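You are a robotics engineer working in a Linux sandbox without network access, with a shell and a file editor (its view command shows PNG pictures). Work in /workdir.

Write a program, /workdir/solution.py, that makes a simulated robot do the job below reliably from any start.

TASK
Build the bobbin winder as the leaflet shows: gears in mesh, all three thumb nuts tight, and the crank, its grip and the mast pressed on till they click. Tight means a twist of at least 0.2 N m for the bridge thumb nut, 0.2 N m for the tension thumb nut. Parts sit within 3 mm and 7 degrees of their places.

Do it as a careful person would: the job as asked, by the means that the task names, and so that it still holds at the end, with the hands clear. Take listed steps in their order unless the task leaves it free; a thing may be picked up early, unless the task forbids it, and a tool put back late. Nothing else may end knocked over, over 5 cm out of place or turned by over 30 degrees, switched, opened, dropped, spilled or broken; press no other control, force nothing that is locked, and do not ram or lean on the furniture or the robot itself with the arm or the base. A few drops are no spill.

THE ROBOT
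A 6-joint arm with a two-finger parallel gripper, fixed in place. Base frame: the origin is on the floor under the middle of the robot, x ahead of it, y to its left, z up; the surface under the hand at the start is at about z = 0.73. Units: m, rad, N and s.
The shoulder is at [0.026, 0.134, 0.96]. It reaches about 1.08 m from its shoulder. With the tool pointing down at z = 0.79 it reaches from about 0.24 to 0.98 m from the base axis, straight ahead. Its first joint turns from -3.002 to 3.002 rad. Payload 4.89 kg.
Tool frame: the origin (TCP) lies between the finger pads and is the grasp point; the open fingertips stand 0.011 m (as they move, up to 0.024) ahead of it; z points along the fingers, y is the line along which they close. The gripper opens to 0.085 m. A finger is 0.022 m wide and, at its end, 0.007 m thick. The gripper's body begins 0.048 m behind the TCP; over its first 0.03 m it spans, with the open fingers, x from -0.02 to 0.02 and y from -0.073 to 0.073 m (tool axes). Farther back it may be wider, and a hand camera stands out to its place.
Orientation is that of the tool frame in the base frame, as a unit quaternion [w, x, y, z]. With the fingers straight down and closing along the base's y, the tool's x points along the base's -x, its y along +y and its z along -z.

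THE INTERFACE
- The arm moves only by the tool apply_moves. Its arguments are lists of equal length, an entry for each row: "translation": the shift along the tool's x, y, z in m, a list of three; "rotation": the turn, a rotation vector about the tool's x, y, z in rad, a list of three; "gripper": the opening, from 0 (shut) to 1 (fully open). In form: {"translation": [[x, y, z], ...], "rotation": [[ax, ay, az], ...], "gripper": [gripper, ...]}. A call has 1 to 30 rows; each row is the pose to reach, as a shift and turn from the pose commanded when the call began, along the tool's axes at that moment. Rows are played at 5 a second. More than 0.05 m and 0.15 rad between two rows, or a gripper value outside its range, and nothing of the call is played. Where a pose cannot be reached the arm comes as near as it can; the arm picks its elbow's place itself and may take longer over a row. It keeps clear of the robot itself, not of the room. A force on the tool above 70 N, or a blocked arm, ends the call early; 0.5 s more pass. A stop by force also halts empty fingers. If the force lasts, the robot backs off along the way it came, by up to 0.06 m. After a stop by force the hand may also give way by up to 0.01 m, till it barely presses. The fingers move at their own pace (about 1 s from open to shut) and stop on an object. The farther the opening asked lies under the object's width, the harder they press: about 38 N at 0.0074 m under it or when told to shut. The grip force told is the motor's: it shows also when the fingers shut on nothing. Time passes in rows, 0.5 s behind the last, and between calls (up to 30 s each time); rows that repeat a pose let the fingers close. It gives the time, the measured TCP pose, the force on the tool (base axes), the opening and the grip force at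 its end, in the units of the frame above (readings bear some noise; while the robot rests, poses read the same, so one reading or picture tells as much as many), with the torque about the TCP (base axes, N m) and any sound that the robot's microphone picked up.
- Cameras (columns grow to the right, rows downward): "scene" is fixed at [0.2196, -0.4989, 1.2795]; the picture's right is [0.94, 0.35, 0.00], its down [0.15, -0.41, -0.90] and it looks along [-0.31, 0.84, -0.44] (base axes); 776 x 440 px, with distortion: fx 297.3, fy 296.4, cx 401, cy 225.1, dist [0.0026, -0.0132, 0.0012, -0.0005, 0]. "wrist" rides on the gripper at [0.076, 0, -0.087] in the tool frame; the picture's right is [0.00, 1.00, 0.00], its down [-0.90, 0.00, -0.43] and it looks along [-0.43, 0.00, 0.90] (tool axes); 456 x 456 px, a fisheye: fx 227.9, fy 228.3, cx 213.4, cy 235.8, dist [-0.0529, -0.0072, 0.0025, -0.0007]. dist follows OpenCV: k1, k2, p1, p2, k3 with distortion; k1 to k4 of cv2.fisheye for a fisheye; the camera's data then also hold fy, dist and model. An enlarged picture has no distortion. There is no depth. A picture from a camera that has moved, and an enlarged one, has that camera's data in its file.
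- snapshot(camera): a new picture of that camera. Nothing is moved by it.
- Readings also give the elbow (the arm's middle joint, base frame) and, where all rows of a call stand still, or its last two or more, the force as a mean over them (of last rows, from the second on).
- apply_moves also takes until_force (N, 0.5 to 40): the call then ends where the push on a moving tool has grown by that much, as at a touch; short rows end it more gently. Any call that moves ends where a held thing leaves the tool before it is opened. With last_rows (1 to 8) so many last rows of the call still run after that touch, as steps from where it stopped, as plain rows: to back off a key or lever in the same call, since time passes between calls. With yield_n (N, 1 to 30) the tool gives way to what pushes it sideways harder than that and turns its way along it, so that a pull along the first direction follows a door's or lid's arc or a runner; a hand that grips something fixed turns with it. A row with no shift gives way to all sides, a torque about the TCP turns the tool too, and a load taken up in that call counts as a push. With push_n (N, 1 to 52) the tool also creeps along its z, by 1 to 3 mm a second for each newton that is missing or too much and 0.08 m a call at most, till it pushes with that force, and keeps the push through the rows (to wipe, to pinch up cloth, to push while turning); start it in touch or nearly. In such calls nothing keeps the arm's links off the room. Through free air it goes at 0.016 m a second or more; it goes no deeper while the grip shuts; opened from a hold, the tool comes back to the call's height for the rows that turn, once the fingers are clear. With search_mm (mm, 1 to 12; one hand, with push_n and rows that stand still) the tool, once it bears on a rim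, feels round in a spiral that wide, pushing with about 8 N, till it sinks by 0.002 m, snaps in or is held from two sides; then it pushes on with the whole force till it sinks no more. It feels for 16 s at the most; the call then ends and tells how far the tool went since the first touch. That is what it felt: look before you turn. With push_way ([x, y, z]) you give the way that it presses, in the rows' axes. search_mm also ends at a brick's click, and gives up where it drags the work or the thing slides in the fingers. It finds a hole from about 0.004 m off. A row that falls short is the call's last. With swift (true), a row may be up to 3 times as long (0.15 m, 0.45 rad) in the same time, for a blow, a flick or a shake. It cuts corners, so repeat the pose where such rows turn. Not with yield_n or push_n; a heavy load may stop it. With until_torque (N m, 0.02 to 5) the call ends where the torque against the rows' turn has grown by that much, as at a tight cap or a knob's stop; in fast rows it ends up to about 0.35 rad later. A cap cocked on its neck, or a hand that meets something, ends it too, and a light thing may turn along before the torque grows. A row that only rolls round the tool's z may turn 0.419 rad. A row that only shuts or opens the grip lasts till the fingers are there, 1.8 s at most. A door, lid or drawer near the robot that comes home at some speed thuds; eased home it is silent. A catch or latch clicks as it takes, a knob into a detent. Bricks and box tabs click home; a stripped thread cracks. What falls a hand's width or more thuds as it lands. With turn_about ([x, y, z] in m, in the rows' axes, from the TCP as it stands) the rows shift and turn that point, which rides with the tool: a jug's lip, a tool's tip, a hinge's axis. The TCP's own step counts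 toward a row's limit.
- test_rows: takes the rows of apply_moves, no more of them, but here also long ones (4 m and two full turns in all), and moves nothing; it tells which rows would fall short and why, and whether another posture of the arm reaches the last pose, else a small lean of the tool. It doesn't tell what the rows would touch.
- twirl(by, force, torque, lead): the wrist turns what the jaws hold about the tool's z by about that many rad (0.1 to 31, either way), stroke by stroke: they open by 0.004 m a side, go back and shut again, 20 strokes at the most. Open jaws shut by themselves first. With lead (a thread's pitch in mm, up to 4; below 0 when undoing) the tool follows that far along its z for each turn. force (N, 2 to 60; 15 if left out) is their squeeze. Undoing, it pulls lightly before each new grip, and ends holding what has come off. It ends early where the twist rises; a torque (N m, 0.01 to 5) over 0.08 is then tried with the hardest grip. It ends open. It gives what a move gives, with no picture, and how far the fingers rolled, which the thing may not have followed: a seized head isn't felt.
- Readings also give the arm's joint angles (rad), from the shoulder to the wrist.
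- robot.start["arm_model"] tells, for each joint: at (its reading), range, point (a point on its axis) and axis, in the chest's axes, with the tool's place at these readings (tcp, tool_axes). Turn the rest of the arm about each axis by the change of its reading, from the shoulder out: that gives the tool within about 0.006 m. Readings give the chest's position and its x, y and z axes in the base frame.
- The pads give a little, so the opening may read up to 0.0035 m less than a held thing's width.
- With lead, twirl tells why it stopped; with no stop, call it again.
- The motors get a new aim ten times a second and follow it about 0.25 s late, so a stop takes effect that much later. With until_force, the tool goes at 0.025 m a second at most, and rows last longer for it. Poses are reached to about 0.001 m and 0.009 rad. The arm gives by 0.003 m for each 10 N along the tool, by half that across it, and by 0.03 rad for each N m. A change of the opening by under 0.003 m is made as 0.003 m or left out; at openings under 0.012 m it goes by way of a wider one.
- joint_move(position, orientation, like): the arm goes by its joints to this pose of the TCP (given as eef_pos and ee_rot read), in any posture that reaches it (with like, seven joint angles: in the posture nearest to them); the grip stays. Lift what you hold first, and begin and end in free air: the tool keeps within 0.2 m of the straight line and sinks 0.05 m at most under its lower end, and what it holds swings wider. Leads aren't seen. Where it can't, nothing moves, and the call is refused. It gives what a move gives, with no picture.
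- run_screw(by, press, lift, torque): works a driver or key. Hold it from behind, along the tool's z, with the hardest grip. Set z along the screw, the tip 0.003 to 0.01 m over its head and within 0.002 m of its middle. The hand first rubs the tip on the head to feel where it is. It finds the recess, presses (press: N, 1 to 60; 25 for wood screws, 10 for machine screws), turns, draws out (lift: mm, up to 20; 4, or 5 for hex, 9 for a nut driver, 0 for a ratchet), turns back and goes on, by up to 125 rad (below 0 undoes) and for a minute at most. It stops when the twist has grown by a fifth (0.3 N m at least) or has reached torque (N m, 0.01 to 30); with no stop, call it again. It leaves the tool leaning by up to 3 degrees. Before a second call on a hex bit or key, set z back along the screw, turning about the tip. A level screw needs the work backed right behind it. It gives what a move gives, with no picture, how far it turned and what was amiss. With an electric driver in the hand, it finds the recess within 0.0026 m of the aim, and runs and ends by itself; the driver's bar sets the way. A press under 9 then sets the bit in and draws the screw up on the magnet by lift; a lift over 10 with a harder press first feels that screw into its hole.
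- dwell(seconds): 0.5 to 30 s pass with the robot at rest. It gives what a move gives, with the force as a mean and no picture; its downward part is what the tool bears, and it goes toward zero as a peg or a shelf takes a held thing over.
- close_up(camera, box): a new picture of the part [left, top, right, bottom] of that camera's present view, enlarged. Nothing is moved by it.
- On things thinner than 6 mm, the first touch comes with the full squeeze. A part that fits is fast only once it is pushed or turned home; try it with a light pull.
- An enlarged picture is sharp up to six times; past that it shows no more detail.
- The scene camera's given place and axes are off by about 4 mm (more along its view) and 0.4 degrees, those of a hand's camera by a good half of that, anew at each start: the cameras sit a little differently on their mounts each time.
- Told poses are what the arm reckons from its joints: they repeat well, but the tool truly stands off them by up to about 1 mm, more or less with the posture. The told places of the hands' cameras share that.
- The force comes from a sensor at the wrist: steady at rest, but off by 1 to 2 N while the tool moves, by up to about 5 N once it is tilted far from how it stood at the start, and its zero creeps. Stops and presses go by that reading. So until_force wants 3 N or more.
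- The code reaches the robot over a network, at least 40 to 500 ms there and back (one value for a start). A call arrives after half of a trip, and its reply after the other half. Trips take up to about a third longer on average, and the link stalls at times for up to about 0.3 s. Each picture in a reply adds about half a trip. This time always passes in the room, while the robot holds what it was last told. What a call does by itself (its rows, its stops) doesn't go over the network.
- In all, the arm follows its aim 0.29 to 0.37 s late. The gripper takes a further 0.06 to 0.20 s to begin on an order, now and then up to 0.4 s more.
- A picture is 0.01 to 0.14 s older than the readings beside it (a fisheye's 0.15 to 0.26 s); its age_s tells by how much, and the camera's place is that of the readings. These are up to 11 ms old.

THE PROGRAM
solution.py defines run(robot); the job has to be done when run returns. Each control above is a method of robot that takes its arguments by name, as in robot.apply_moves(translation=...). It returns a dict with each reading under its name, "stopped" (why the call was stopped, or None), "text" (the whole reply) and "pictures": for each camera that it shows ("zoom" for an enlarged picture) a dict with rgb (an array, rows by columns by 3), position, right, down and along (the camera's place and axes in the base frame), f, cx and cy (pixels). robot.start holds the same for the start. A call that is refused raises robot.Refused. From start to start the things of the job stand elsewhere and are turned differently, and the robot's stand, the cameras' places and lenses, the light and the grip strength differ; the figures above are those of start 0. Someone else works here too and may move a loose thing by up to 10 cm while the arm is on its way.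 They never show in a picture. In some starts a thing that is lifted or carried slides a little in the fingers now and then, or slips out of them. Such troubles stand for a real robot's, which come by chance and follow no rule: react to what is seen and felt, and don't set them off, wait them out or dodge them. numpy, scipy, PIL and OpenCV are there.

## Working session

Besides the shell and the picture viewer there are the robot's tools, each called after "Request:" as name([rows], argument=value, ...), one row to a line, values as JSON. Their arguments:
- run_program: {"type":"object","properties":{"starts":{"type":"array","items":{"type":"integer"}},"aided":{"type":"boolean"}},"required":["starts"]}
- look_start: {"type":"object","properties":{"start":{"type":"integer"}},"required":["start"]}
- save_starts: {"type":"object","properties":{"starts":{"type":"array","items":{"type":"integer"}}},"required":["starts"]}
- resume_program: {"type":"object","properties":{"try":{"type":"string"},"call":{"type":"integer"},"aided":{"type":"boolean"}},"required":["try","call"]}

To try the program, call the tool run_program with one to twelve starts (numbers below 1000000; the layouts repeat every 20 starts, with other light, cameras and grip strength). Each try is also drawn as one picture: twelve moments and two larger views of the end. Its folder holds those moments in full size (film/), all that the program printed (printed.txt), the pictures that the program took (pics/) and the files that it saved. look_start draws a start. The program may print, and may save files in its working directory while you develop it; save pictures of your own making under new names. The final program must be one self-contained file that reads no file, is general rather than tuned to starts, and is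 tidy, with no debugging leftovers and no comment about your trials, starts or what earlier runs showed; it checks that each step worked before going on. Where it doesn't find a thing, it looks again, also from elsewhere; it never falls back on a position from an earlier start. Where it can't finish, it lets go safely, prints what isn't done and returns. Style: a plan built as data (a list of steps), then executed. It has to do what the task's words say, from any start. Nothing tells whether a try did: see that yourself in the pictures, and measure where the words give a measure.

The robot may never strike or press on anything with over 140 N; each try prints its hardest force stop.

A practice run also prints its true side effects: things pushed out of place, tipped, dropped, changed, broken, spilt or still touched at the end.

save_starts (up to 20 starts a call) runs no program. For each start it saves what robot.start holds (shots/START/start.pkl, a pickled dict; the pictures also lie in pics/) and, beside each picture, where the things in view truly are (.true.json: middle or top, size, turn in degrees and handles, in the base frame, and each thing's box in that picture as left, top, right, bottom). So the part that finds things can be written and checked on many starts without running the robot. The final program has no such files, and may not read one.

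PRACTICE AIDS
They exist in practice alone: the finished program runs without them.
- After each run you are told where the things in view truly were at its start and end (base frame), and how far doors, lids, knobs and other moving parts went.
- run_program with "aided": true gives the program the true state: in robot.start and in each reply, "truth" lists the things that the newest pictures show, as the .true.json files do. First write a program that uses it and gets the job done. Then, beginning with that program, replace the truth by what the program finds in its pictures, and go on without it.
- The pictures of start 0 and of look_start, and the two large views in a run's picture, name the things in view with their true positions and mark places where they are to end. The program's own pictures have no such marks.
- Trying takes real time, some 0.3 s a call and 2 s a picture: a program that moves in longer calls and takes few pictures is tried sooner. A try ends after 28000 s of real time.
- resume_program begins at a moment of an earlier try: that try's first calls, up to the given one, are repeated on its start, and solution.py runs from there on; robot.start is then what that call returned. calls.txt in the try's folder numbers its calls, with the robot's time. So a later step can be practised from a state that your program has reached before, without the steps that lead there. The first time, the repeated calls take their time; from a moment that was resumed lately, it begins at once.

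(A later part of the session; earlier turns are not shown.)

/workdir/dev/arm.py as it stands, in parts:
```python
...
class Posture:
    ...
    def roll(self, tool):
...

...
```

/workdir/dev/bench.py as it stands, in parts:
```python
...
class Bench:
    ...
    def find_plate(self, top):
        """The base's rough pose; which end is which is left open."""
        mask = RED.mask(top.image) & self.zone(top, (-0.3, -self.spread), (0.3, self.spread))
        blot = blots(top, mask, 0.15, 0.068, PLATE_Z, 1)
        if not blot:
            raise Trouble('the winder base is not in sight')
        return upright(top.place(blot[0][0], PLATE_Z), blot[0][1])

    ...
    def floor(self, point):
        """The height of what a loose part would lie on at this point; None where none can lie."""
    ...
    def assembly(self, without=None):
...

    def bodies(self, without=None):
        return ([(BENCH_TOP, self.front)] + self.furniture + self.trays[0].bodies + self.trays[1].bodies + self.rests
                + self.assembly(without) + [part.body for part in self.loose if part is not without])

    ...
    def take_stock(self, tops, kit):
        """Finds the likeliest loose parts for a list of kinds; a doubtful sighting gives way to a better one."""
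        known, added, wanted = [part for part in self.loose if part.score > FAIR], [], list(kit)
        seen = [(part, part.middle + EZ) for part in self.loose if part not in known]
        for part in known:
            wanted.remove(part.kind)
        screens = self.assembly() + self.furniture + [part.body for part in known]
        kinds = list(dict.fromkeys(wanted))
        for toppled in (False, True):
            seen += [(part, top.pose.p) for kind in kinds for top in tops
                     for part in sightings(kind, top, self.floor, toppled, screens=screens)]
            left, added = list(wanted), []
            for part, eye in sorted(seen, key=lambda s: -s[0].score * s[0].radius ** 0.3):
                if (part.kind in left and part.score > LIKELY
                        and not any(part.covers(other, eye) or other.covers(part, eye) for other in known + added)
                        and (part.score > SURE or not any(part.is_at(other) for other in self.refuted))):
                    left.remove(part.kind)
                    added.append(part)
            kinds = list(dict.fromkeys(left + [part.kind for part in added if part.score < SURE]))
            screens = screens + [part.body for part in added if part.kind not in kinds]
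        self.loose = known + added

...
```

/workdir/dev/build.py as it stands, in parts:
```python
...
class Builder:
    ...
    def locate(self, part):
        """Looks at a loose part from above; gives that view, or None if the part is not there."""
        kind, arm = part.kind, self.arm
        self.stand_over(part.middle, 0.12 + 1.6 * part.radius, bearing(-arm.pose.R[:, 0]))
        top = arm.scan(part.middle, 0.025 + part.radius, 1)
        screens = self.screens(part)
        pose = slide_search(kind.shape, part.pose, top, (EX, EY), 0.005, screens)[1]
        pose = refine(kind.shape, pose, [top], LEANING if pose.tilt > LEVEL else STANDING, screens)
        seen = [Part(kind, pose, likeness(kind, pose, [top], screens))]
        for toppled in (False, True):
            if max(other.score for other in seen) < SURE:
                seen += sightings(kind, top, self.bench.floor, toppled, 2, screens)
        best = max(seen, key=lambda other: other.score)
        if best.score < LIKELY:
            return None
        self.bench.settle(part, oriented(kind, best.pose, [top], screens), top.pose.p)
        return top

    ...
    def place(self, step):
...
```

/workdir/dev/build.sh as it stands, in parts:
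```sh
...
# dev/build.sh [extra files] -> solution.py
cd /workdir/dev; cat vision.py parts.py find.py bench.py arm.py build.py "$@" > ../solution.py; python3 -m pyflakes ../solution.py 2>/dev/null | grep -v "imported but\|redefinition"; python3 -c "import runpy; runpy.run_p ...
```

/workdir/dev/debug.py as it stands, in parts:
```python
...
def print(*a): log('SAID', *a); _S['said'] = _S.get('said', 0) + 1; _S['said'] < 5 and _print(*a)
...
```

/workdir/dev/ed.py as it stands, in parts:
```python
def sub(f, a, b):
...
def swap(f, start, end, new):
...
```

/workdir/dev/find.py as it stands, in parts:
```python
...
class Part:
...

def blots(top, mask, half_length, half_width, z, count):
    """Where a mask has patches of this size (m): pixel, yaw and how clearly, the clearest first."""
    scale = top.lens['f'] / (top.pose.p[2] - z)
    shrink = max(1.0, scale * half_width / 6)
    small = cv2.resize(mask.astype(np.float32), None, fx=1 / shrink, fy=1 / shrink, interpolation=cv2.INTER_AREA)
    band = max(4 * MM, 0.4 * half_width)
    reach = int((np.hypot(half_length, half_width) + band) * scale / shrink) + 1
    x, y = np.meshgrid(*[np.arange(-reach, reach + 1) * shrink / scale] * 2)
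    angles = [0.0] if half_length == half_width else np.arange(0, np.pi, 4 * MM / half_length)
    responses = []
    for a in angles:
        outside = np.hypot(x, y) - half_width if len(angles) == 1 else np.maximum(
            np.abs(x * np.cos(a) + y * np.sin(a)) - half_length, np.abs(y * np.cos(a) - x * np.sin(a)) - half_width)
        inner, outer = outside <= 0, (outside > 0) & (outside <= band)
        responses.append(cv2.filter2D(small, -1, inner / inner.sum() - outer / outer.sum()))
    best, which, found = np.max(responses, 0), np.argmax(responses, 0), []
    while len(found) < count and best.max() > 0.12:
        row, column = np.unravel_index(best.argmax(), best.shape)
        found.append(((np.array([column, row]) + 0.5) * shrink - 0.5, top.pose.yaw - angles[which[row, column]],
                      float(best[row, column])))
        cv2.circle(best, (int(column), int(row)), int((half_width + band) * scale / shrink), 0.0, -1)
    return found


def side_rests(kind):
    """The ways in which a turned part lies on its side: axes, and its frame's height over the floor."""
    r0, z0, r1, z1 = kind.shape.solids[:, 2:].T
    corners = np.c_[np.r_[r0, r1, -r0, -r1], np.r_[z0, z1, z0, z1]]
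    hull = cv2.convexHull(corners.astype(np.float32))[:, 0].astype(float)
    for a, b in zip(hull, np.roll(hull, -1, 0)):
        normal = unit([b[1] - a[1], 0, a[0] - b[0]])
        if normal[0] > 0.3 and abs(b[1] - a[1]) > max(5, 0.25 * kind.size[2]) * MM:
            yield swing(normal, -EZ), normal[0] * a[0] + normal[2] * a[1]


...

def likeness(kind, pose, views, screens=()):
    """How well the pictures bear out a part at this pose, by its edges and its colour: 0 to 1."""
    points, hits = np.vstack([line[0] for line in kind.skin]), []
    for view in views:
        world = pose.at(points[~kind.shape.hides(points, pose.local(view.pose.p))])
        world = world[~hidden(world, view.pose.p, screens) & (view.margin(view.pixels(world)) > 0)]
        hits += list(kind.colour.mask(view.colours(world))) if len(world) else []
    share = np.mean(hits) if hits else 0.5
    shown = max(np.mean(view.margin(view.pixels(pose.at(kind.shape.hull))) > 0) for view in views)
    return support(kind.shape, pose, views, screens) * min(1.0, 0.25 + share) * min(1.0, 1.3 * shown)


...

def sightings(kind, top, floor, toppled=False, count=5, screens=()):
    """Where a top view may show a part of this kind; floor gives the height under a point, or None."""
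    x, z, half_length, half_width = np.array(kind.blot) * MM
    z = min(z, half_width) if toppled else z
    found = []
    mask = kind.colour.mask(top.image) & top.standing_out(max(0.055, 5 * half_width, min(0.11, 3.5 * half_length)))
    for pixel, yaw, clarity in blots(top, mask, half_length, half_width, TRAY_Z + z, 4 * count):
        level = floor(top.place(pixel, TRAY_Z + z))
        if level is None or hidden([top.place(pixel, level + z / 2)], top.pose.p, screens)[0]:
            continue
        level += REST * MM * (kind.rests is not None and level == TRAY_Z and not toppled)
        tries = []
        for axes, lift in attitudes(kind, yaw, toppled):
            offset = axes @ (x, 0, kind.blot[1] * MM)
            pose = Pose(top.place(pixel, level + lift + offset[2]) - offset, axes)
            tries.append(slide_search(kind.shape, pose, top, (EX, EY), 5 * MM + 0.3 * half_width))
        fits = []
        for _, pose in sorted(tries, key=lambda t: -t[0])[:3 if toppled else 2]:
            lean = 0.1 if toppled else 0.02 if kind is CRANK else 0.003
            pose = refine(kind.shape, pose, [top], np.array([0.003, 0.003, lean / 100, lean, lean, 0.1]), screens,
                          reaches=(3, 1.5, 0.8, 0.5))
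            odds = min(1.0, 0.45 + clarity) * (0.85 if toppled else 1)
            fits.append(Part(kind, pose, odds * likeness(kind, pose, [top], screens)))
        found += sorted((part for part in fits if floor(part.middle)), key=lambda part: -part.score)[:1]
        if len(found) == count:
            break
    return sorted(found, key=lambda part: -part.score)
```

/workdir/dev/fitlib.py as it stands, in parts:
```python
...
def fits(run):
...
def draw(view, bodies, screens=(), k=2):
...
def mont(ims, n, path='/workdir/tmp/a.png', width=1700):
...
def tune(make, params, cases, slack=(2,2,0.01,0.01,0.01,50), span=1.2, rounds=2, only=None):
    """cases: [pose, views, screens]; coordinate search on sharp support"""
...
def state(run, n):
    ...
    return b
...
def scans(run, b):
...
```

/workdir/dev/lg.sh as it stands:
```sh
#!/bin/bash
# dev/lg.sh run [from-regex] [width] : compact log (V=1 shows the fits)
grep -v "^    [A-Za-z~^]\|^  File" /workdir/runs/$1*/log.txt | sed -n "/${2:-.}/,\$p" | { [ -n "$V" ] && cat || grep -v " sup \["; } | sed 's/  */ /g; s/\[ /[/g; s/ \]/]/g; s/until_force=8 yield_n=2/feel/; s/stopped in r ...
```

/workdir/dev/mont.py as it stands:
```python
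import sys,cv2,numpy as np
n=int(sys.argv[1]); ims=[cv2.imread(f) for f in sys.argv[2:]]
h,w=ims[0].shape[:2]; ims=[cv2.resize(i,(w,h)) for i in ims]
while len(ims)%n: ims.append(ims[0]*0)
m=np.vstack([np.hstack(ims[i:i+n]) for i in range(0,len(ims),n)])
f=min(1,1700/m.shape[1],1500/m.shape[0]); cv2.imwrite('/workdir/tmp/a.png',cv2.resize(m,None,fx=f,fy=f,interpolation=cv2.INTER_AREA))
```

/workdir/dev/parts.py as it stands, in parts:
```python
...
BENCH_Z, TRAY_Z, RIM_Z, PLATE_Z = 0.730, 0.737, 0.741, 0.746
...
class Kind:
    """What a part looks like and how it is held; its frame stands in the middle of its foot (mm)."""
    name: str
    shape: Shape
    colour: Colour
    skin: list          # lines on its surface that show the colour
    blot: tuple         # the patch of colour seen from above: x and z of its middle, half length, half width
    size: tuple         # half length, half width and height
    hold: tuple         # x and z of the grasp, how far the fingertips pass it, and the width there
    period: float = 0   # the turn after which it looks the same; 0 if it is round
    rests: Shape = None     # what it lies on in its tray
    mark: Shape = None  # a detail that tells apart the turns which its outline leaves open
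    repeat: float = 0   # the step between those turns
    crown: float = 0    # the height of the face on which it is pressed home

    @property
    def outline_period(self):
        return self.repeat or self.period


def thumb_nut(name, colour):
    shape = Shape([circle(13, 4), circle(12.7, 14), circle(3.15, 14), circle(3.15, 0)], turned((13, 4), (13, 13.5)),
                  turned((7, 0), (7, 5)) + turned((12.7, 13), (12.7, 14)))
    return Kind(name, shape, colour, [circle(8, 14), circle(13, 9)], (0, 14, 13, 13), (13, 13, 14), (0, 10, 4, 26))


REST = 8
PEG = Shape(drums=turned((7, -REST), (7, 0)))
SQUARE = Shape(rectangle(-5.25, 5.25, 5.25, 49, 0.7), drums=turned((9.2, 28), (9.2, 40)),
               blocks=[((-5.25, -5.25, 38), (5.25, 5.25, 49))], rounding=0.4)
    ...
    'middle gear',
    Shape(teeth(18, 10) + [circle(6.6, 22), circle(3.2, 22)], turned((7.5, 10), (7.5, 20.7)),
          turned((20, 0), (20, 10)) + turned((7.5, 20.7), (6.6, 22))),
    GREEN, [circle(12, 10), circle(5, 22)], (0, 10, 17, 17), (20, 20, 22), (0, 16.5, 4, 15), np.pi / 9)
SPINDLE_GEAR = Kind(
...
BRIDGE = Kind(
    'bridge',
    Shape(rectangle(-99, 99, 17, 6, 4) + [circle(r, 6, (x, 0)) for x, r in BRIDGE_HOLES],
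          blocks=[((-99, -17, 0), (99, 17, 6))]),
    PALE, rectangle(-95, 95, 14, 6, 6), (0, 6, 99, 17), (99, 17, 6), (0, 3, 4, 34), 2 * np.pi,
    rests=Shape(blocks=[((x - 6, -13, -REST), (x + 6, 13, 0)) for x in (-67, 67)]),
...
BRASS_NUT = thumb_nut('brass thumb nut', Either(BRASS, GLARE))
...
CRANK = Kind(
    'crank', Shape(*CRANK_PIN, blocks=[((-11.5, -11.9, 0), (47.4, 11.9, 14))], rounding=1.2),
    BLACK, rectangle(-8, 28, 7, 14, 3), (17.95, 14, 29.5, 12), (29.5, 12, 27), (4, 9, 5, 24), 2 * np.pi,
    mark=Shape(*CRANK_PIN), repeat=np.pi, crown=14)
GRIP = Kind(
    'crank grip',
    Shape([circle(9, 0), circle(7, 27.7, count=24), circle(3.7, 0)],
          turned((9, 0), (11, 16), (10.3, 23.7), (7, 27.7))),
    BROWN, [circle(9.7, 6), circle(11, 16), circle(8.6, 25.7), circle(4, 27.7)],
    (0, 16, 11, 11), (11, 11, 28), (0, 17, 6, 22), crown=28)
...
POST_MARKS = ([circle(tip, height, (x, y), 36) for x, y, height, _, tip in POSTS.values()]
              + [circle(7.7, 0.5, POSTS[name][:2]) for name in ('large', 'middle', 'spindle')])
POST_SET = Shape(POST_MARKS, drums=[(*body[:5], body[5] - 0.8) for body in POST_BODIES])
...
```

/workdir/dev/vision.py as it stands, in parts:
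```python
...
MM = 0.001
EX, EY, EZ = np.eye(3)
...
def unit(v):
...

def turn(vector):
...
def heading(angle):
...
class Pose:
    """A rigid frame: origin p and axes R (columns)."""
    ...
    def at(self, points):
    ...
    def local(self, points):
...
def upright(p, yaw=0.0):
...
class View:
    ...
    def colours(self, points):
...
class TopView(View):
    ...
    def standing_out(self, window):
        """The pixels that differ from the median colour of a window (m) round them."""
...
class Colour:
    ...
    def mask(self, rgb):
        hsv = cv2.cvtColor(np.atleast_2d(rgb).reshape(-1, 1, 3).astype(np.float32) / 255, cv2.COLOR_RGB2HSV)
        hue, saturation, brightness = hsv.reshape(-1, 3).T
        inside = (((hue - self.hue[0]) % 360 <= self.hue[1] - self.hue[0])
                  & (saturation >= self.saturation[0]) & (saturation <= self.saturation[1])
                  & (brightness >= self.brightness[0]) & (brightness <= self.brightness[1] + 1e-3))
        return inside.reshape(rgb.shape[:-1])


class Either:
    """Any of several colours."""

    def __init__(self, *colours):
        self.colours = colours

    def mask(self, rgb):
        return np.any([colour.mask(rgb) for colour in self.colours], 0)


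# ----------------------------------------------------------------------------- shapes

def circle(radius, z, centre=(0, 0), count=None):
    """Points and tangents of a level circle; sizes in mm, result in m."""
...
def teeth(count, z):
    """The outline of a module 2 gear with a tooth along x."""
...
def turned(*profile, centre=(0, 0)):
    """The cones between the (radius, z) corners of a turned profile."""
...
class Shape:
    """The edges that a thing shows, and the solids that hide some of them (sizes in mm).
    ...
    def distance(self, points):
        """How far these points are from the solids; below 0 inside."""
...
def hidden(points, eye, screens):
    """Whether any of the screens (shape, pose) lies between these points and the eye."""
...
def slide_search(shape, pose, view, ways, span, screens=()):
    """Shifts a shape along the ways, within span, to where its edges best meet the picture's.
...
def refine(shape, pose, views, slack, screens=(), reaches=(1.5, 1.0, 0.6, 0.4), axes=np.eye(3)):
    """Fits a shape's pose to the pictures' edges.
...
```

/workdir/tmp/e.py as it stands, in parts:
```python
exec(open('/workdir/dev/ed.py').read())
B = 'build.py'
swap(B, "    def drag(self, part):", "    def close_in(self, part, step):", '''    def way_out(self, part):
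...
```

```bash
cd /workdir && dev/lg.sh 025_start0 "== crank" 170 | head -12; echo; dev/lg.sh 025_start1 "== tension thumb" 170 | head -24; echo;  dev/lg.sh 025_start4 "== left thumb" 170 | head -26
```

```text
== crank #481 t=682.4 real 902
 host [69.98 -0.11 0.5] yaw 0.1 tilt 0.0
 grasp [521.64 68.58 737.17] yaw -45.1 tilt 0.6 sc 0.73 cost 0.74 gap 34 pitch 0 roll -0.63 [4. 0. 27.59]
 measured True [520.94 69.11 737.] yaw -45.1 tilt 0.0 sc 0.72
 #490 t 698.2 z 764.3 gap 23.9 gf 38.0 F [0.1 -0.4 1.5] Tz 0.0 
 held [3.84 0.16 27.42] tilt 0.2 yaw -179.7 sc 0.67
 #493 t 701.9 z 782.5 gap 24.8 gf 0.3 F [0.3 -0.4 0.9] Tz -0.01 STOP: the force on the tool passed its limit at 70 N (the readings are from after the stop) stops so far: 
SAID crank: the arm was stopped on its way (the force on the tool passed its limit at 70 N (the readings are from after the stop); the commanded pose is now the measured 
 #494 t 703.7 z 813.0 gap 23.9 gf 37.9 F [0.2 -0.6 0.1] Tz -0.02 stops so far: 1, the hardest at 70 N
 set down
 #495 t 707.4 z 785.2 gap 23.9 gf 37.4 F [3. -1.7 3.6] Tz -0.16 stops so far: 1, the hardest at 70 N
 #496 until_force=4 t 708.8 z 785.3 gap 23.9 gf 37.9 F [2.7 -1.5 2.6] Tz -0.09 STOP: touch stops so far: 1, the hardest at 70 N

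== tension thumb nut #433 t=724.4 real 999
 grasp [491.22 469.6 778.48] yaw 68.0 tilt 92.6 sc 0.28 cost 7.26 gap 36 pitch 48 roll -1.41 [-12.43 0. 29.16]
 measured False [491.56 470.06 778.49] yaw 68.3 tilt 92.6 sc 0.35
 NO GRASP [521.06 449.88 770.65] yaw 90.6 tilt 100.6
 #441 t 768.7 z 814.8 gap 0.0 gf 25.5 F [0.1 -0.4 0.2] Tz 0.02 
 #442 until_force=4 t 772.7 z 789.9 gap 0.0 gf 25.1 F [0.3 -0.1 1.7] Tz 0.01 STOP: touch 
 #443 push_n=12 t 778.5 z 779.9 gap 0.0 gf 29.1 F [-3.8 2.1 9.4] Tz 0.01 
 DRAGGED [537.84 433.83 770.65] yaw 90.6 tilt 100.6
stock [5/5] brass thumb nut 0.25^91
stock [5/5] brass thumb nut 0.25^91
stock [5/5] brass thumb nut 0.25^91
stock [5/5] brass thumb nut 0.53^27
 grasp [124.96 536.28 733.4] yaw -9.2 tilt 29.5 sc 0.53 cost 1.72 gap 36 pitch 0 roll -0.42 [0. 0. 29.47]
 measured True [124.48 536.41 734.32] yaw -8.5 tilt 28.4 sc 0.59
 #491 t 831.1 z 759.8 gap 25.7 gf 38.0 F [0.8 1.1 1.6] Tz -0.03 
 held [-0.18 0.26 29.27] tilt 0.4 yaw -131.3 sc 0.62
 set down
 #494 t 836.5 z 786.4 gap 14.4 gf 0.1 F [0.2 -0.6 -0.1] Tz 0.0 STOP: the held thing left the tool 
SAID tension thumb nut: the part slipped out of the fingers
== tension thumb nut #495 t=838.2 real 1191
stock [5/5] 
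 grasp [155.28 577.36 737.] yaw -8.9 tilt 0.2 sc 0.57 cost 0.25 gap 36 pitch 0 roll -0.39 [0. 0. 29.47]
 measured True [155.28 577.5 737.] yaw -8.9 tilt 0.0 sc 0.60
 #511 t 857.2 z 766.0 gap 26.1 gf 38.8 F [0.3 -0.3 0.2] Tz 0.01 

== left thumb nut #208 t=421.7 real 507
 grasp [737.22 183.48 737.] yaw -4.9 tilt 0.1 sc 0.60 cost 0.46 gap 36 pitch 0 roll -0.60 [0. 0. 29.47]
 measured True [737.17 183.48 737.] yaw -4.9 tilt 0.0 sc 0.56
 #214 t 437.7 z 766.9 gap 25.2 gf 43.2 F [0.6 0.2 0.2] Tz 0.01 
 held [-0.81 -0.04 29.98] tilt 0.2 yaw 154.9 sc 0.56
 DROPPED at [576.9 311.6 791.5]
 #218 t 445.1 z 791.3 gap 14.0 gf 0.1 F [0.9 -0.3 -0.1] Tz -0.01 
SAID left thumb nut: the part slipped out of the fingers
== left thumb nut #219 t=447.0 real 531
 grasp [149.7 582.87 733.11] yaw -6.3 tilt 28.4 sc 0.52 cost 1.80 gap 36 pitch 0 roll -0.43 [0. 0. 30.97]
 measured True [149.59 582.79 734.18] yaw -6.1 tilt 27.5 sc 0.51
 #225 t 461.6 z 761.6 gap 25.9 gf 44.3 F [0.6 -0.1 0.8] Tz 0.01 
 held [-0.08 -0.03 31.11] tilt 0.1 yaw -127.1 sc 0.53
 set down
 #229 until_force=4 t 472.1 z 769.1 gap 25.9 gf 43.5 F [0.7 -0.2 0.2] Tz 0.0 STOP: touch 
 #230 t 474.0 z 769.1 gap 35.6 gf 0.1 F [0.7 -0.1 0.1] Tz 0.0 
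 grasp [178.58 643.54 737.] yaw -12.8 tilt 0.0 sc 0.45 cost 0.31 gap 36 pitch 0 roll -0.92 [0. 0. 29.47]
 measured True [178.57 643.43 737.] yaw -12.8 tilt 0.0 sc 0.59
 #237 t 487.2 z 767.1 gap 25.6 gf 43.9 F [0.7 0.1 0.3] Tz 0.0 
 held [-0.41 -0.06 29.98] tilt 0.2 yaw -152.1 sc 0.53
 held [-0.38 -0.04 29.98] tilt 0.2 yaw -151.7 sc 0.53
 #243 feel t 499.6 z 802.0 gap 25.6 gf 44.1 F [0.6 -0.2 0.2] Tz -0.01 STOP: touch 
 left 6.02 side [0.03 0.17]
 #244 t 501.4 z 802.0 gap 36.4 gf 0.0 F [0.9 0.1 -0.1] Tz 0.0 
 height 5.91 yaw -30.0
 height 5.78 yaw -30.0
```

```bash
cd /workdir && dev/lg.sh 025_start1 . 170 | grep "^stock\|^==" | cut -c1-150 | head -40
```

```text
stock [18/19] crank grip 0.45^92
stock [19/19] crank grip 0.45^92; brass thumb nut 0.20^86
== spindle gear #53 t=70.3 real 100
== large gear #68 t=105.1 real 141
== middle gear #83 t=135.6 real 181
== left spacer #98 t=163.1 real 216
== right spacer #114 t=194.3 real 255
== bridge #130 t=226.1 real 292
== left thumb nut #146 t=256.9 real 335
== left thumb nut #157 t=279.5 real 360
== right thumb nut #173 t=307.4 real 398
stock [11/12] crank grip 0.45^92; brass thumb nut 0.20^86
stock [12/12] crank grip 0.45^92; brass thumb nut 0.42^120; black thumb nut 0.37^120
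stock [11/12] crank grip 0.45^92; brass thumb nut 0.25^81
stock [12/12] crank grip 0.45^92; brass thumb nut 0.25^81; black thumb nut 0.23
stock [12/12] crank grip 0.45^92; brass thumb nut 0.27^88; black thumb nut 0.23
stock [12/12] crank grip 0.45^92; brass thumb nut 0.45^120; black thumb nut 0.23
stock [12/12] crank grip 0.45^92; brass thumb nut 0.45^120
== crank #263 t=406.9 real 546
== crank grip #289 t=452.9 real 615
stock [10/10] crank grip 0.52^90; brass thumb nut 0.16^86
== felt #349 t=564.5 real 754
== lower disc #365 t=598.4 real 814
== upper disc #381 t=631.4 real 863
== upper disc #392 t=652.6 real 887
stock [7/7] brass thumb nut 0.28^94
== spring #418 t=692.9 real 954
== tension thumb nut #433 t=724.4 real 999
stock [5/5] brass thumb nut 0.25^91
stock [5/5] brass thumb nut 0.25^91
stock [5/5] brass thumb nut 0.25^91
stock [5/5] brass thumb nut 0.53^27
== tension thumb nut #495 t=838.2 real 1191
stock [5/5] 
== cone holder #521 t=871.6 real 1240
== cone holder #532 t=892.8 real 1260
stock [4/4] 
== thread cone #557 t=928.7 real 1316
== bobbin #579 t=973.2 real 1373
== thread mast #603 t=1031.3 real 1603
```

```bash
cd /workdir && ls runs/025_start1/*survey_stock* && python3 dev/mont.py 3 $(ls runs/025_start1/*survey_stock* | head -3)
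```

```text
runs/025_start1/o001_survey_stock.png
runs/025_start1/o002_survey_stock.png
runs/025_start1/o003_survey_stock.png
```

View /workdir/tmp/a.png

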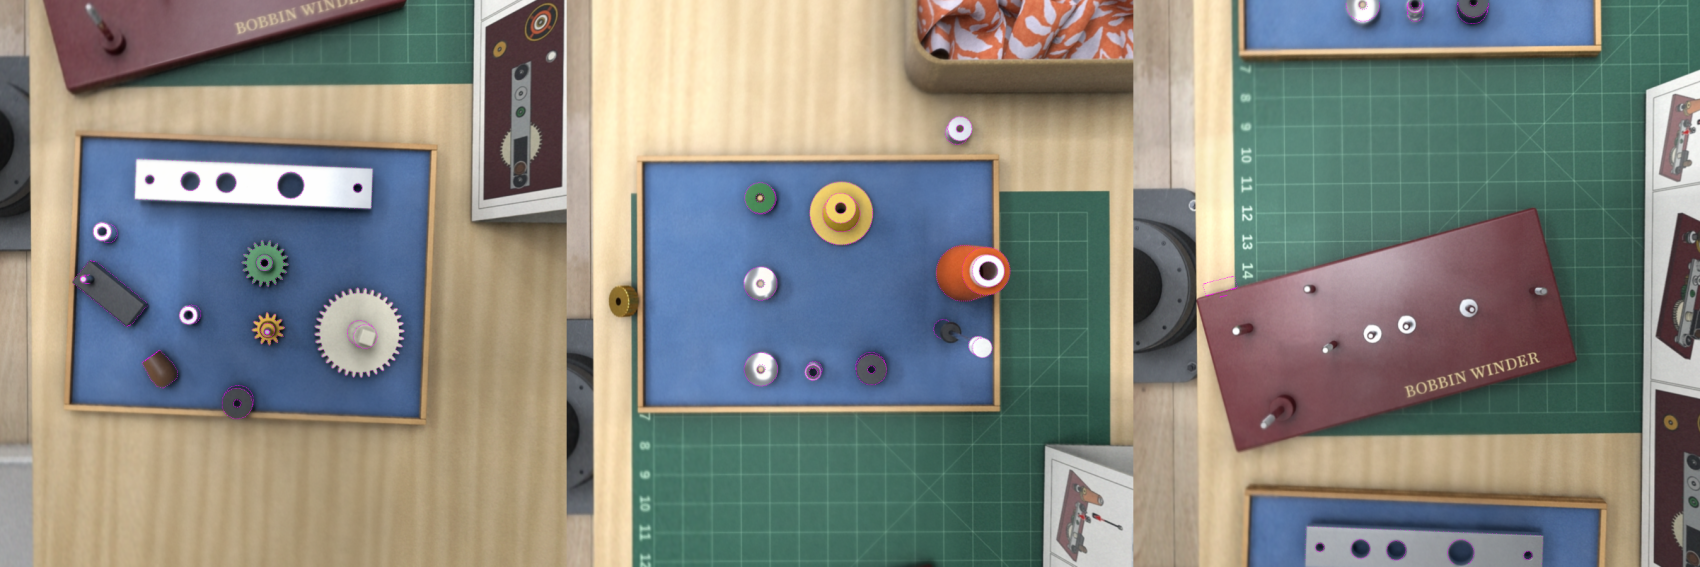

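```bash
cd /workdir && cat dev/dry.py && cat > tmp/t2.py <<'E'
exec(open('/workdir/dev/fitlib.py').read())
run = '025_start1'; b = state(run, 53); S = scans(run, b); print([n for n, _ in S])
top = S[1][1]; kind = BRASS_NUT
for toppled in (False, True):
    for p in sightings(kind, top, b.bench.floor, toppled): print(toppled, p.pose.p / MM, round(np.degrees(p.pose.tilt)), round(p.score, 2))
mask = kind.colour.mask(top.image) & top.standing_out(0.065)
for px, yaw, c in blots(top, mask, 0.013, 0.013, TRAY_Z + 0.013, 20):
    q = top.place(px, TRAY_Z + .013); print(q / MM, round(c, 2), b.bench.floor(q), b.bench.front.local(q)[:2] / MM)
E
python3 tmp/t2.py
```

```text
"""dry run of the planning for every step, from a surveyed state"""
exec(open('/workdir/dev/fitlib.py').read())
import time
def dry(run):
    n = min(int(f.split('_')[-1][:-4]) for f in glob.glob(f'/workdir/runs/{run}*/state_*.pkl'))
    b = state(run, n); out = []
    for step in PLAN:
        parts = [p for p in b.bench.loose if p.kind is step.kind]
        if parts:
            part = max(parts, key=lambda p: p.score); t = time.time()
            b.bench.settle(part, part.pose, part.pose.p + 0.2 * EZ)
            g = b.choose_grasp(part, step); b.bench.loose.remove(part)
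            if g is None: out.append(f'{step.name}:NONE')
            else:
                square = part.pose.tilt < LEVEL and g.hold.tilt > np.pi - LEVEL
                c, a = b.best_placement(step, g, 0) if square else (0, 0)
                if g.cost > 2.5 or c > 2.5 or not square: out.append(f'{step.name}:{g.cost:.1f}/{c:.1f}/p{180 - np.degrees(g.hold.tilt):.0f}/{time.time()-t:.0f}s')
        else: out.append(f'{step.name}:missing')
        b.bench.mounted[step.name] = Part(step.kind, b.bench.base.inverse() @ b.seat(step))
    print(run, '  '.join(out), flush=True)
for run in sys.argv[1:]: dry(run)
[25, 35, 45, 175, 185, 197, 207, 217, 227, 237, 304, 394, 447, 457, 467, 477, 497, 534, 617]
False [246.67 575.83 737.  ] 0 0.26
False [194.72 627.41 737.  ] 0 0.25
False [224.39 841.37 730.  ] 0 0.19
False [366.38 715.42 737.  ] 0 0.09
False [242.27 407.   730.  ] 0 0.05
True [250.44 574.75 743.76] 30 0.28
True [194.23 627.22 741.01] 9 0.25
True [222.3  833.63 733.85] 19 0.17
True [381.75 741.82 749.95] 96 0.16
True [252.35 429.94 742.89] 86 0.09
[193.6  628.46 750.  ] 0.69 0.737 [153.99 307.8 ]
[245.63 579.37 750.  ] 0.65 0.737 [155.77 236.29]
[221.42 836.79 750.  ] 0.58 0.73 [321.51 434.73]
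[183.18 890.45 750.  ] 0.53 None [332.69 499.67]
[365.3  723.25 750.  ] 0.49 0.737 [342.2  252.62]
[478.64 695.54 750.  ] 0.46 None [402.33 152.63]
[137.23 902.76 750.  ] 0.44 None [309.08 540.97]
[213.85 921.06 750.  ] 0.44 None [376.03 499.44]
[207.76 948.64 750.  ] 0.44 None [391.32 523.19]
[256.8  960.84 750.  ] 0.44 None [434.51 496.96]
[242.37 410.85 750.  ] 0.42 0.73 [ 33.81 119.94]
[322.45 769.26 750.  ] 0.41 0.737 [344.7  315.44]
[489.35 681.74 750.  ] 0.38 0.73 [400.07 135.3 ]
[191.86 449.21 750.  ] 0.38 0.73 [ 25.48 182.82]
[168.9  466.09 750.  ] 0.37 0.73 [ 21.3  211.01]
[207.51 731.09 750.  ] 0.35 0.737 [236.66 370.19]
[196.75 701.99 750.  ] 0.34 0.737 [208.43 357.34]
[507.77 715.42 750.  ] 0.33 None [436.96 145.94]
[216.68 715.76 750.  ] 0.33 0.737 [232.24 352.88]
[184.51 717.33 750.  ] 0.33 0.737 [210.7  376.83]
```

```bash
cd /workdir && cp -r dev dev_backup_025 && cat > tmp/t3.py <<'E'
exec(open('/workdir/dev/fitlib.py').read())
F = {d['fn']: d for d in fits('025_start4')}
cases = []
for fn in ('o181', 'o199', 'o206', 'o224'):
    d = F[fn]; p = d['out']; R = turn(EX * np.pi)
    z = 751 if fn == 'o181' else 780
    cases.append([Pose((*p.p[:2], z * MM), R), d['views'], d['screens']])
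def make(r=7.0, h=3.0, z4=4.0, R=13.0, hole=3.15):
    return Shape([circle(R, z4), circle(12.7, 14), circle(3.15, 14), circle(hole, 0), circle(r, 0), circle(r, h)], turned((13, z4), (13, 13.5)), turned((r, 0), (r, 5)) + turned((12.7, 13), (12.7, 14)))
P = tune(make, dict(r=7.0, h=3.0, z4=4.0, R=13.0, hole=3.15), cases, slack=(2, 2, 0.3, 0.01, 0.01, 0.01))
print([c[0].p / MM for c in cases])
mont([draw(v, [(make(**P), c[0])], c[2]) for c in cases[:2] for v in c[1]], 4)
E
python3 tmp/t3.py
```

```text
start [0.18 0.16 0.16 0.16]
{'r': np.float64(7.8), 'h': np.float64(2.6), 'z4': np.float64(4.8), 'R': np.float64(13.0), 'hole': np.float64(2.75)} [0.23 0.39 0.4  0.41]
{'r': np.float64(7.8), 'h': np.float64(2.73), 'z4': np.float64(4.53), 'R': np.float64(13.0), 'hole': np.float64(2.75)} [0.24 0.39 0.4  0.41]
[array([670.1 , 239.17, 751.15]), array([529.67, 560.17, 780.16]), array([529.62, 560.08, 780.32]), array([529.91, 559.27, 780.31])]
```

View /workdir/tmp/a.png

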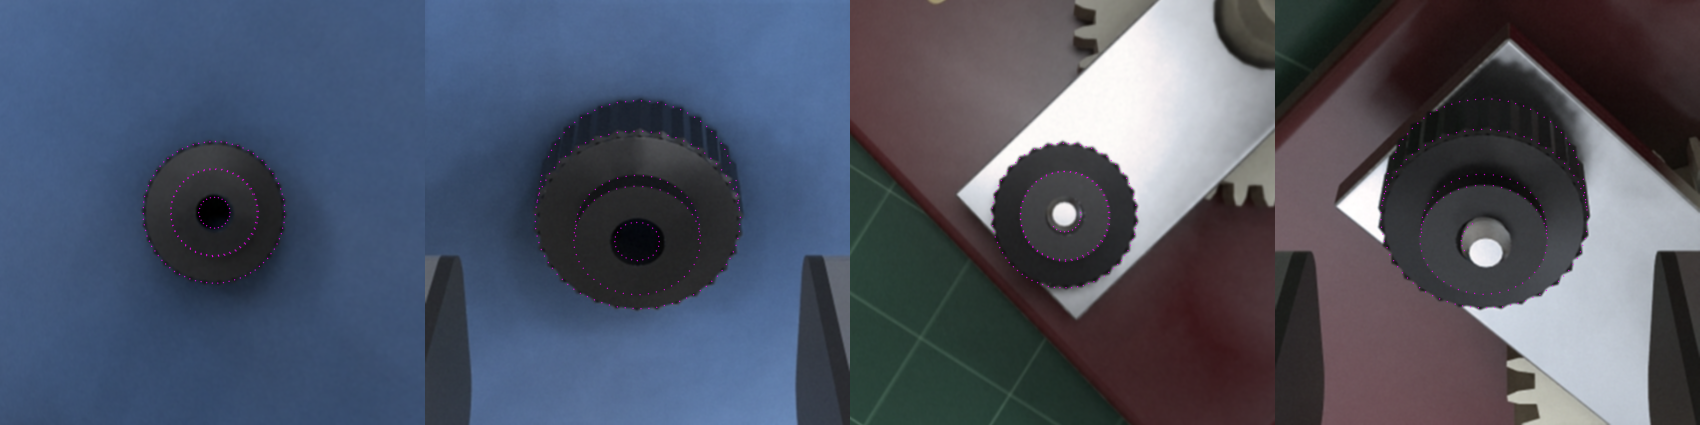

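```bash
cd /workdir && cat dev/ed.py && cat > tmp/e1.py <<'E'
exec(open('/workdir/dev/ed.py').read())
import os; os.chdir('/workdir/dev')
# ---- parts
sub('parts.py', """    crown: float = 0    # the height of the face on which it is pressed home
""", """    crown: float = 0    # the height of the face on which it is pressed home
    headstand: bool = False     # whether it may come to stand on its head, and looks different then
""")
swap('parts.py', "def thumb_nut", "REST = 8", """def thumb_nut(name, colour):
    shape = Shape([circle(13, 4.3), circle(12.7, 14), circle(3.15, 14), circle(2.9, 0), circle(7.8, 0)],
                  turned((7.8, 0), (7.8, 2.7)) + turned((13, 4.3), (13, 13.5)),
                  turned((7.8, 2.7), (13, 4.3)) + turned((12.7, 13), (12.7, 14)))
    return Kind(name, shape, colour, [circle(8, 14), circle(13, 9), circle(5.5, 0)], (0, 14, 13, 13), (13, 13, 14),
                (0, 10, 4, 26), headstand=True)


""")
sub('parts.py', "(0, 16.5, 4, 15), np.pi / 9)", "(0, 16.5, 4, 15), np.pi / 9,\n    headstand=True)")
sub('parts.py', "Shape(teeth(18, 10) + [circle(6.6, 22), circle(3.2, 22)],", "Shape(teeth(18, 10) + [circle(6.6, 22), circle(3.2, 22), circle(3.2, 0)],")
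# ---- colours
sub('vision.py', """        return inside.reshape(rgb.shape[:-1])
""", """        return inside.reshape(rgb.shape[:-1])

    def masks(self, rgb):
        return [self.mask(rgb)]
""")
sub('vision.py', '''    """Any of several colours."""
''', '''    """Any of several colours; the first is the usual one."""
''')
sub('vision.py', """        return np.any([colour.mask(rgb) for colour in self.colours], 0)
""", """        return np.any([colour.mask(rgb) for colour in self.colours], 0)

    def masks(self, rgb):
        return [self.colours[0].mask(rgb), self.mask(rgb)]
""")
# ---- find
sub('find.py', '''def blots(top, mask, half_length, half_width, z, count):
    """Where a mask has patches''', '''def blots(top, masks, half_length, half_width, z, count):
    """Where any of the masks has patches''')
sub('find.py', "    small = cv2.resize(mask.astype(np.float32), None, fx=1 / shrink, fy=1 / shrink, interpolation=cv2.INTER_AREA)\n",
 "    small = cv2.resize(np.dstack(masks).astype(np.float32), None, fx=1 / shrink, fy=1 / shrink, interpolation=cv2.INTER_AREA)\n")
sub('find.py', "responses.append(cv2.filter2D(small, -1, inner / inner.sum() - outer / outer.sum()))", "responses.append(np.atleast_3d(cv2.filter2D(small, -1, inner / inner.sum() - outer / outer.sum())).max(2))")
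sub('bench.py', "blot = blots(top, mask, 0.15", "blot = blots(top, [mask], 0.15")
swap('find.py', "def side_rests", "def likeness", '''def side_tilts(kind):
    """The tilts at which a turned part lies on its side."""
    r0, z0, r1, z1 = kind.shape.solids[:, 2:].T
    corners = np.c_[np.r_[r0, r1, -r0, -r1], np.r_[z0, z1, z0, z1]]
    hull = cv2.convexHull(corners.astype(np.float32))[:, 0].astype(float)
    sides = np.roll(hull, -1, 0) - hull
    return [np.arccos(unit(side)[0]) for side in sides
            if unit(side)[1] > 0.3 and side[1] > max(5, 0.25 * kind.size[2]) * MM]


def attitudes(kind, yaw, toppled):
    """The axes with which a part may stand, or else lean, lie or stand on its head."""
    if kind.period > np.pi:
        return [turn(EZ * (yaw + a)) for a in (0, np.pi)] * (not toppled)
    if not toppled:
        return [turn(EZ * a) for a in np.arange(4 if kind.period else 1) * kind.outline_period / 4]
    tips = [(0.45, 8), (0.85, 12), (np.pi, int(kind.headstand))]
    tips += [(tilt, int(np.clip(kind.size[2], 24, 72))) for tilt in side_tilts(kind)]
    return [turn(heading(2 * np.pi * i / count) * tilt) for tilt, count in tips for i in range(count)]


''')
swap('find.py', "def sightings", None, '''def sightings(kind, top, bench, toppled=False, count=5, screens=()):
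    """Where a top view of the bench may show a part of this kind."""
    x, z, half_length, half_width = np.array(kind.blot) * MM
    z = min(z, half_width) if toppled else z
    found = []
    shown = top.standing_out(max(0.055, 5 * half_width, min(0.11, 3.5 * half_length)))
    masks = [mask & shown for mask in kind.colour.masks(top.image)]
    for pixel, yaw, clarity in blots(top, masks, half_length, half_width, TRAY_Z + z, 4 * count):
        level = bench.floor(top.place(pixel, TRAY_Z + z))
        if level is None or hidden([top.place(pixel, level + z / 2)], top.pose.p, screens)[0]:
            continue
        level += REST * MM * (kind.rests is not None and level == TRAY_Z and not toppled)
        tries = []
        for axes in attitudes(kind, yaw, toppled):
            offset = axes @ (x, 0, kind.blot[1] * MM)
            pose = Pose(top.place(pixel, level - (kind.shape.hull @ axes[2]).min() + offset[2]) - offset, axes)
            tries.append(slide_search(kind.shape, pose, top, (EX, EY), 5 * MM + 0.3 * half_width))
        fits = []
        for _, pose in sorted(tries, key=lambda t: -t[0])[:3 if toppled else 2]:
            lean = 0.1 if toppled else 0.02 if kind is CRANK else 0.003
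            pose = refine(kind.shape, pose, [top], np.array([0.003, 0.003, lean / 100, lean, lean, 0.1]), screens,
                          reaches=(3, 1.5, 0.8, 0.5))
            odds = min(1.0, 0.45 + clarity) * (0.85 if toppled else 1) * (1 if bench.has_room(kind.shape, pose) else 0.6)
            fits.append(Part(kind, pose, odds * likeness(kind, pose, [top], screens)))
        found += sorted((part for part in fits if bench.floor(part.middle)), key=lambda part: -part.score)[:1]
        if len(found) == count:
            break
    return sorted(found, key=lambda part: -part.score)


def alternatives(part, top, side, screens):
    """Of all attitudes that a part may have where it is, those that best meet two views; roughly placed."""
    kind, tries = part.kind, []
    centre, ray = part.pose.local(part.middle), unit(top.pose.p - part.middle)
    for axes in [np.eye(3)] + attitudes(kind, 0, True):
        for spin in np.arange(3 if kind.period else 1) * kind.outline_period / 3:
            pose = Pose(part.middle, axes) @ upright(-centre, spin)
            above, pose = slide_search(kind.shape, pose, top, (EX, EY), 3 * MM + 0.3 * part.radius, screens)
            aside, pose = slide_search(kind.shape, pose, side, [ray], 0.012, screens)
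            tries.append((above + aside, pose))
    return [pose for _, pose in sorted(tries, key=lambda t: -t[0])[:5]]
''')
sub('bench.py', "sightings(kind, top, self.floor, toppled, screens=screens)", "sightings(kind, top, self, toppled, screens=screens)")
sub('build.py', "sightings(kind, top, self.bench.floor, toppled, 2, screens)", "sightings(kind, top, self.bench, toppled, 2, screens)")
sub('bench.py', """    def bodies(self, without=None):""", '''    def landmarks(self):
        """The edges by which the base is followed: those of its posts, and of what cannot turn out of place on it."""
        parts = [part for part in self.mounted.values() if part.kind is BRIDGE or not (part.kind.period or part.kind is GRIP)]
        edges = [(part.pose.at(part.kind.shape.points), part.kind.shape.tangents @ part.pose.R.T) for part in parts]
        return Shape(POST_MARKS + edges, drums=POST_SET.solids / MM)

    def has_room(self, shape, pose):
        """Whether a thing at this pose would keep out of the base and what is on it."""
        return all(min(other.distance(place.local(pose.at(shape.hull))).min(),
                       shape.distance(pose.local(place.at(other.hull))).min()) > -2.5 * MM
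                   for other, place in self.assembly())

    def bodies(self, without=None):''')
E
grep -n "def swap" -A4 dev/ed.py
```

```text
def sub(f, a, b):
    f = '/workdir/dev/' + f; s = open(f).read(); assert s.count(a) == 1, (f, a, s.count(a)); open(f, 'w').write(s.replace(a, b))
def swap(f, start, end, new):
    f = '/workdir/dev/' + f; s = open(f).read(); assert s.count(start) == 1, (start, s.count(start))
    i = s.index(start); j = s.index(end, i) if end else len(s); open(f, 'w').write(s[:i] + new + s[j:])
3:def swap(f, start, end, new):
4-    f = '/workdir/dev/' + f; s = open(f).read(); assert s.count(start) == 1, (start, s.count(start))
5-    i = s.index(start); j = s.index(end, i) if end else len(s); open(f, 'w').write(s[:i] + new + s[j:])
```

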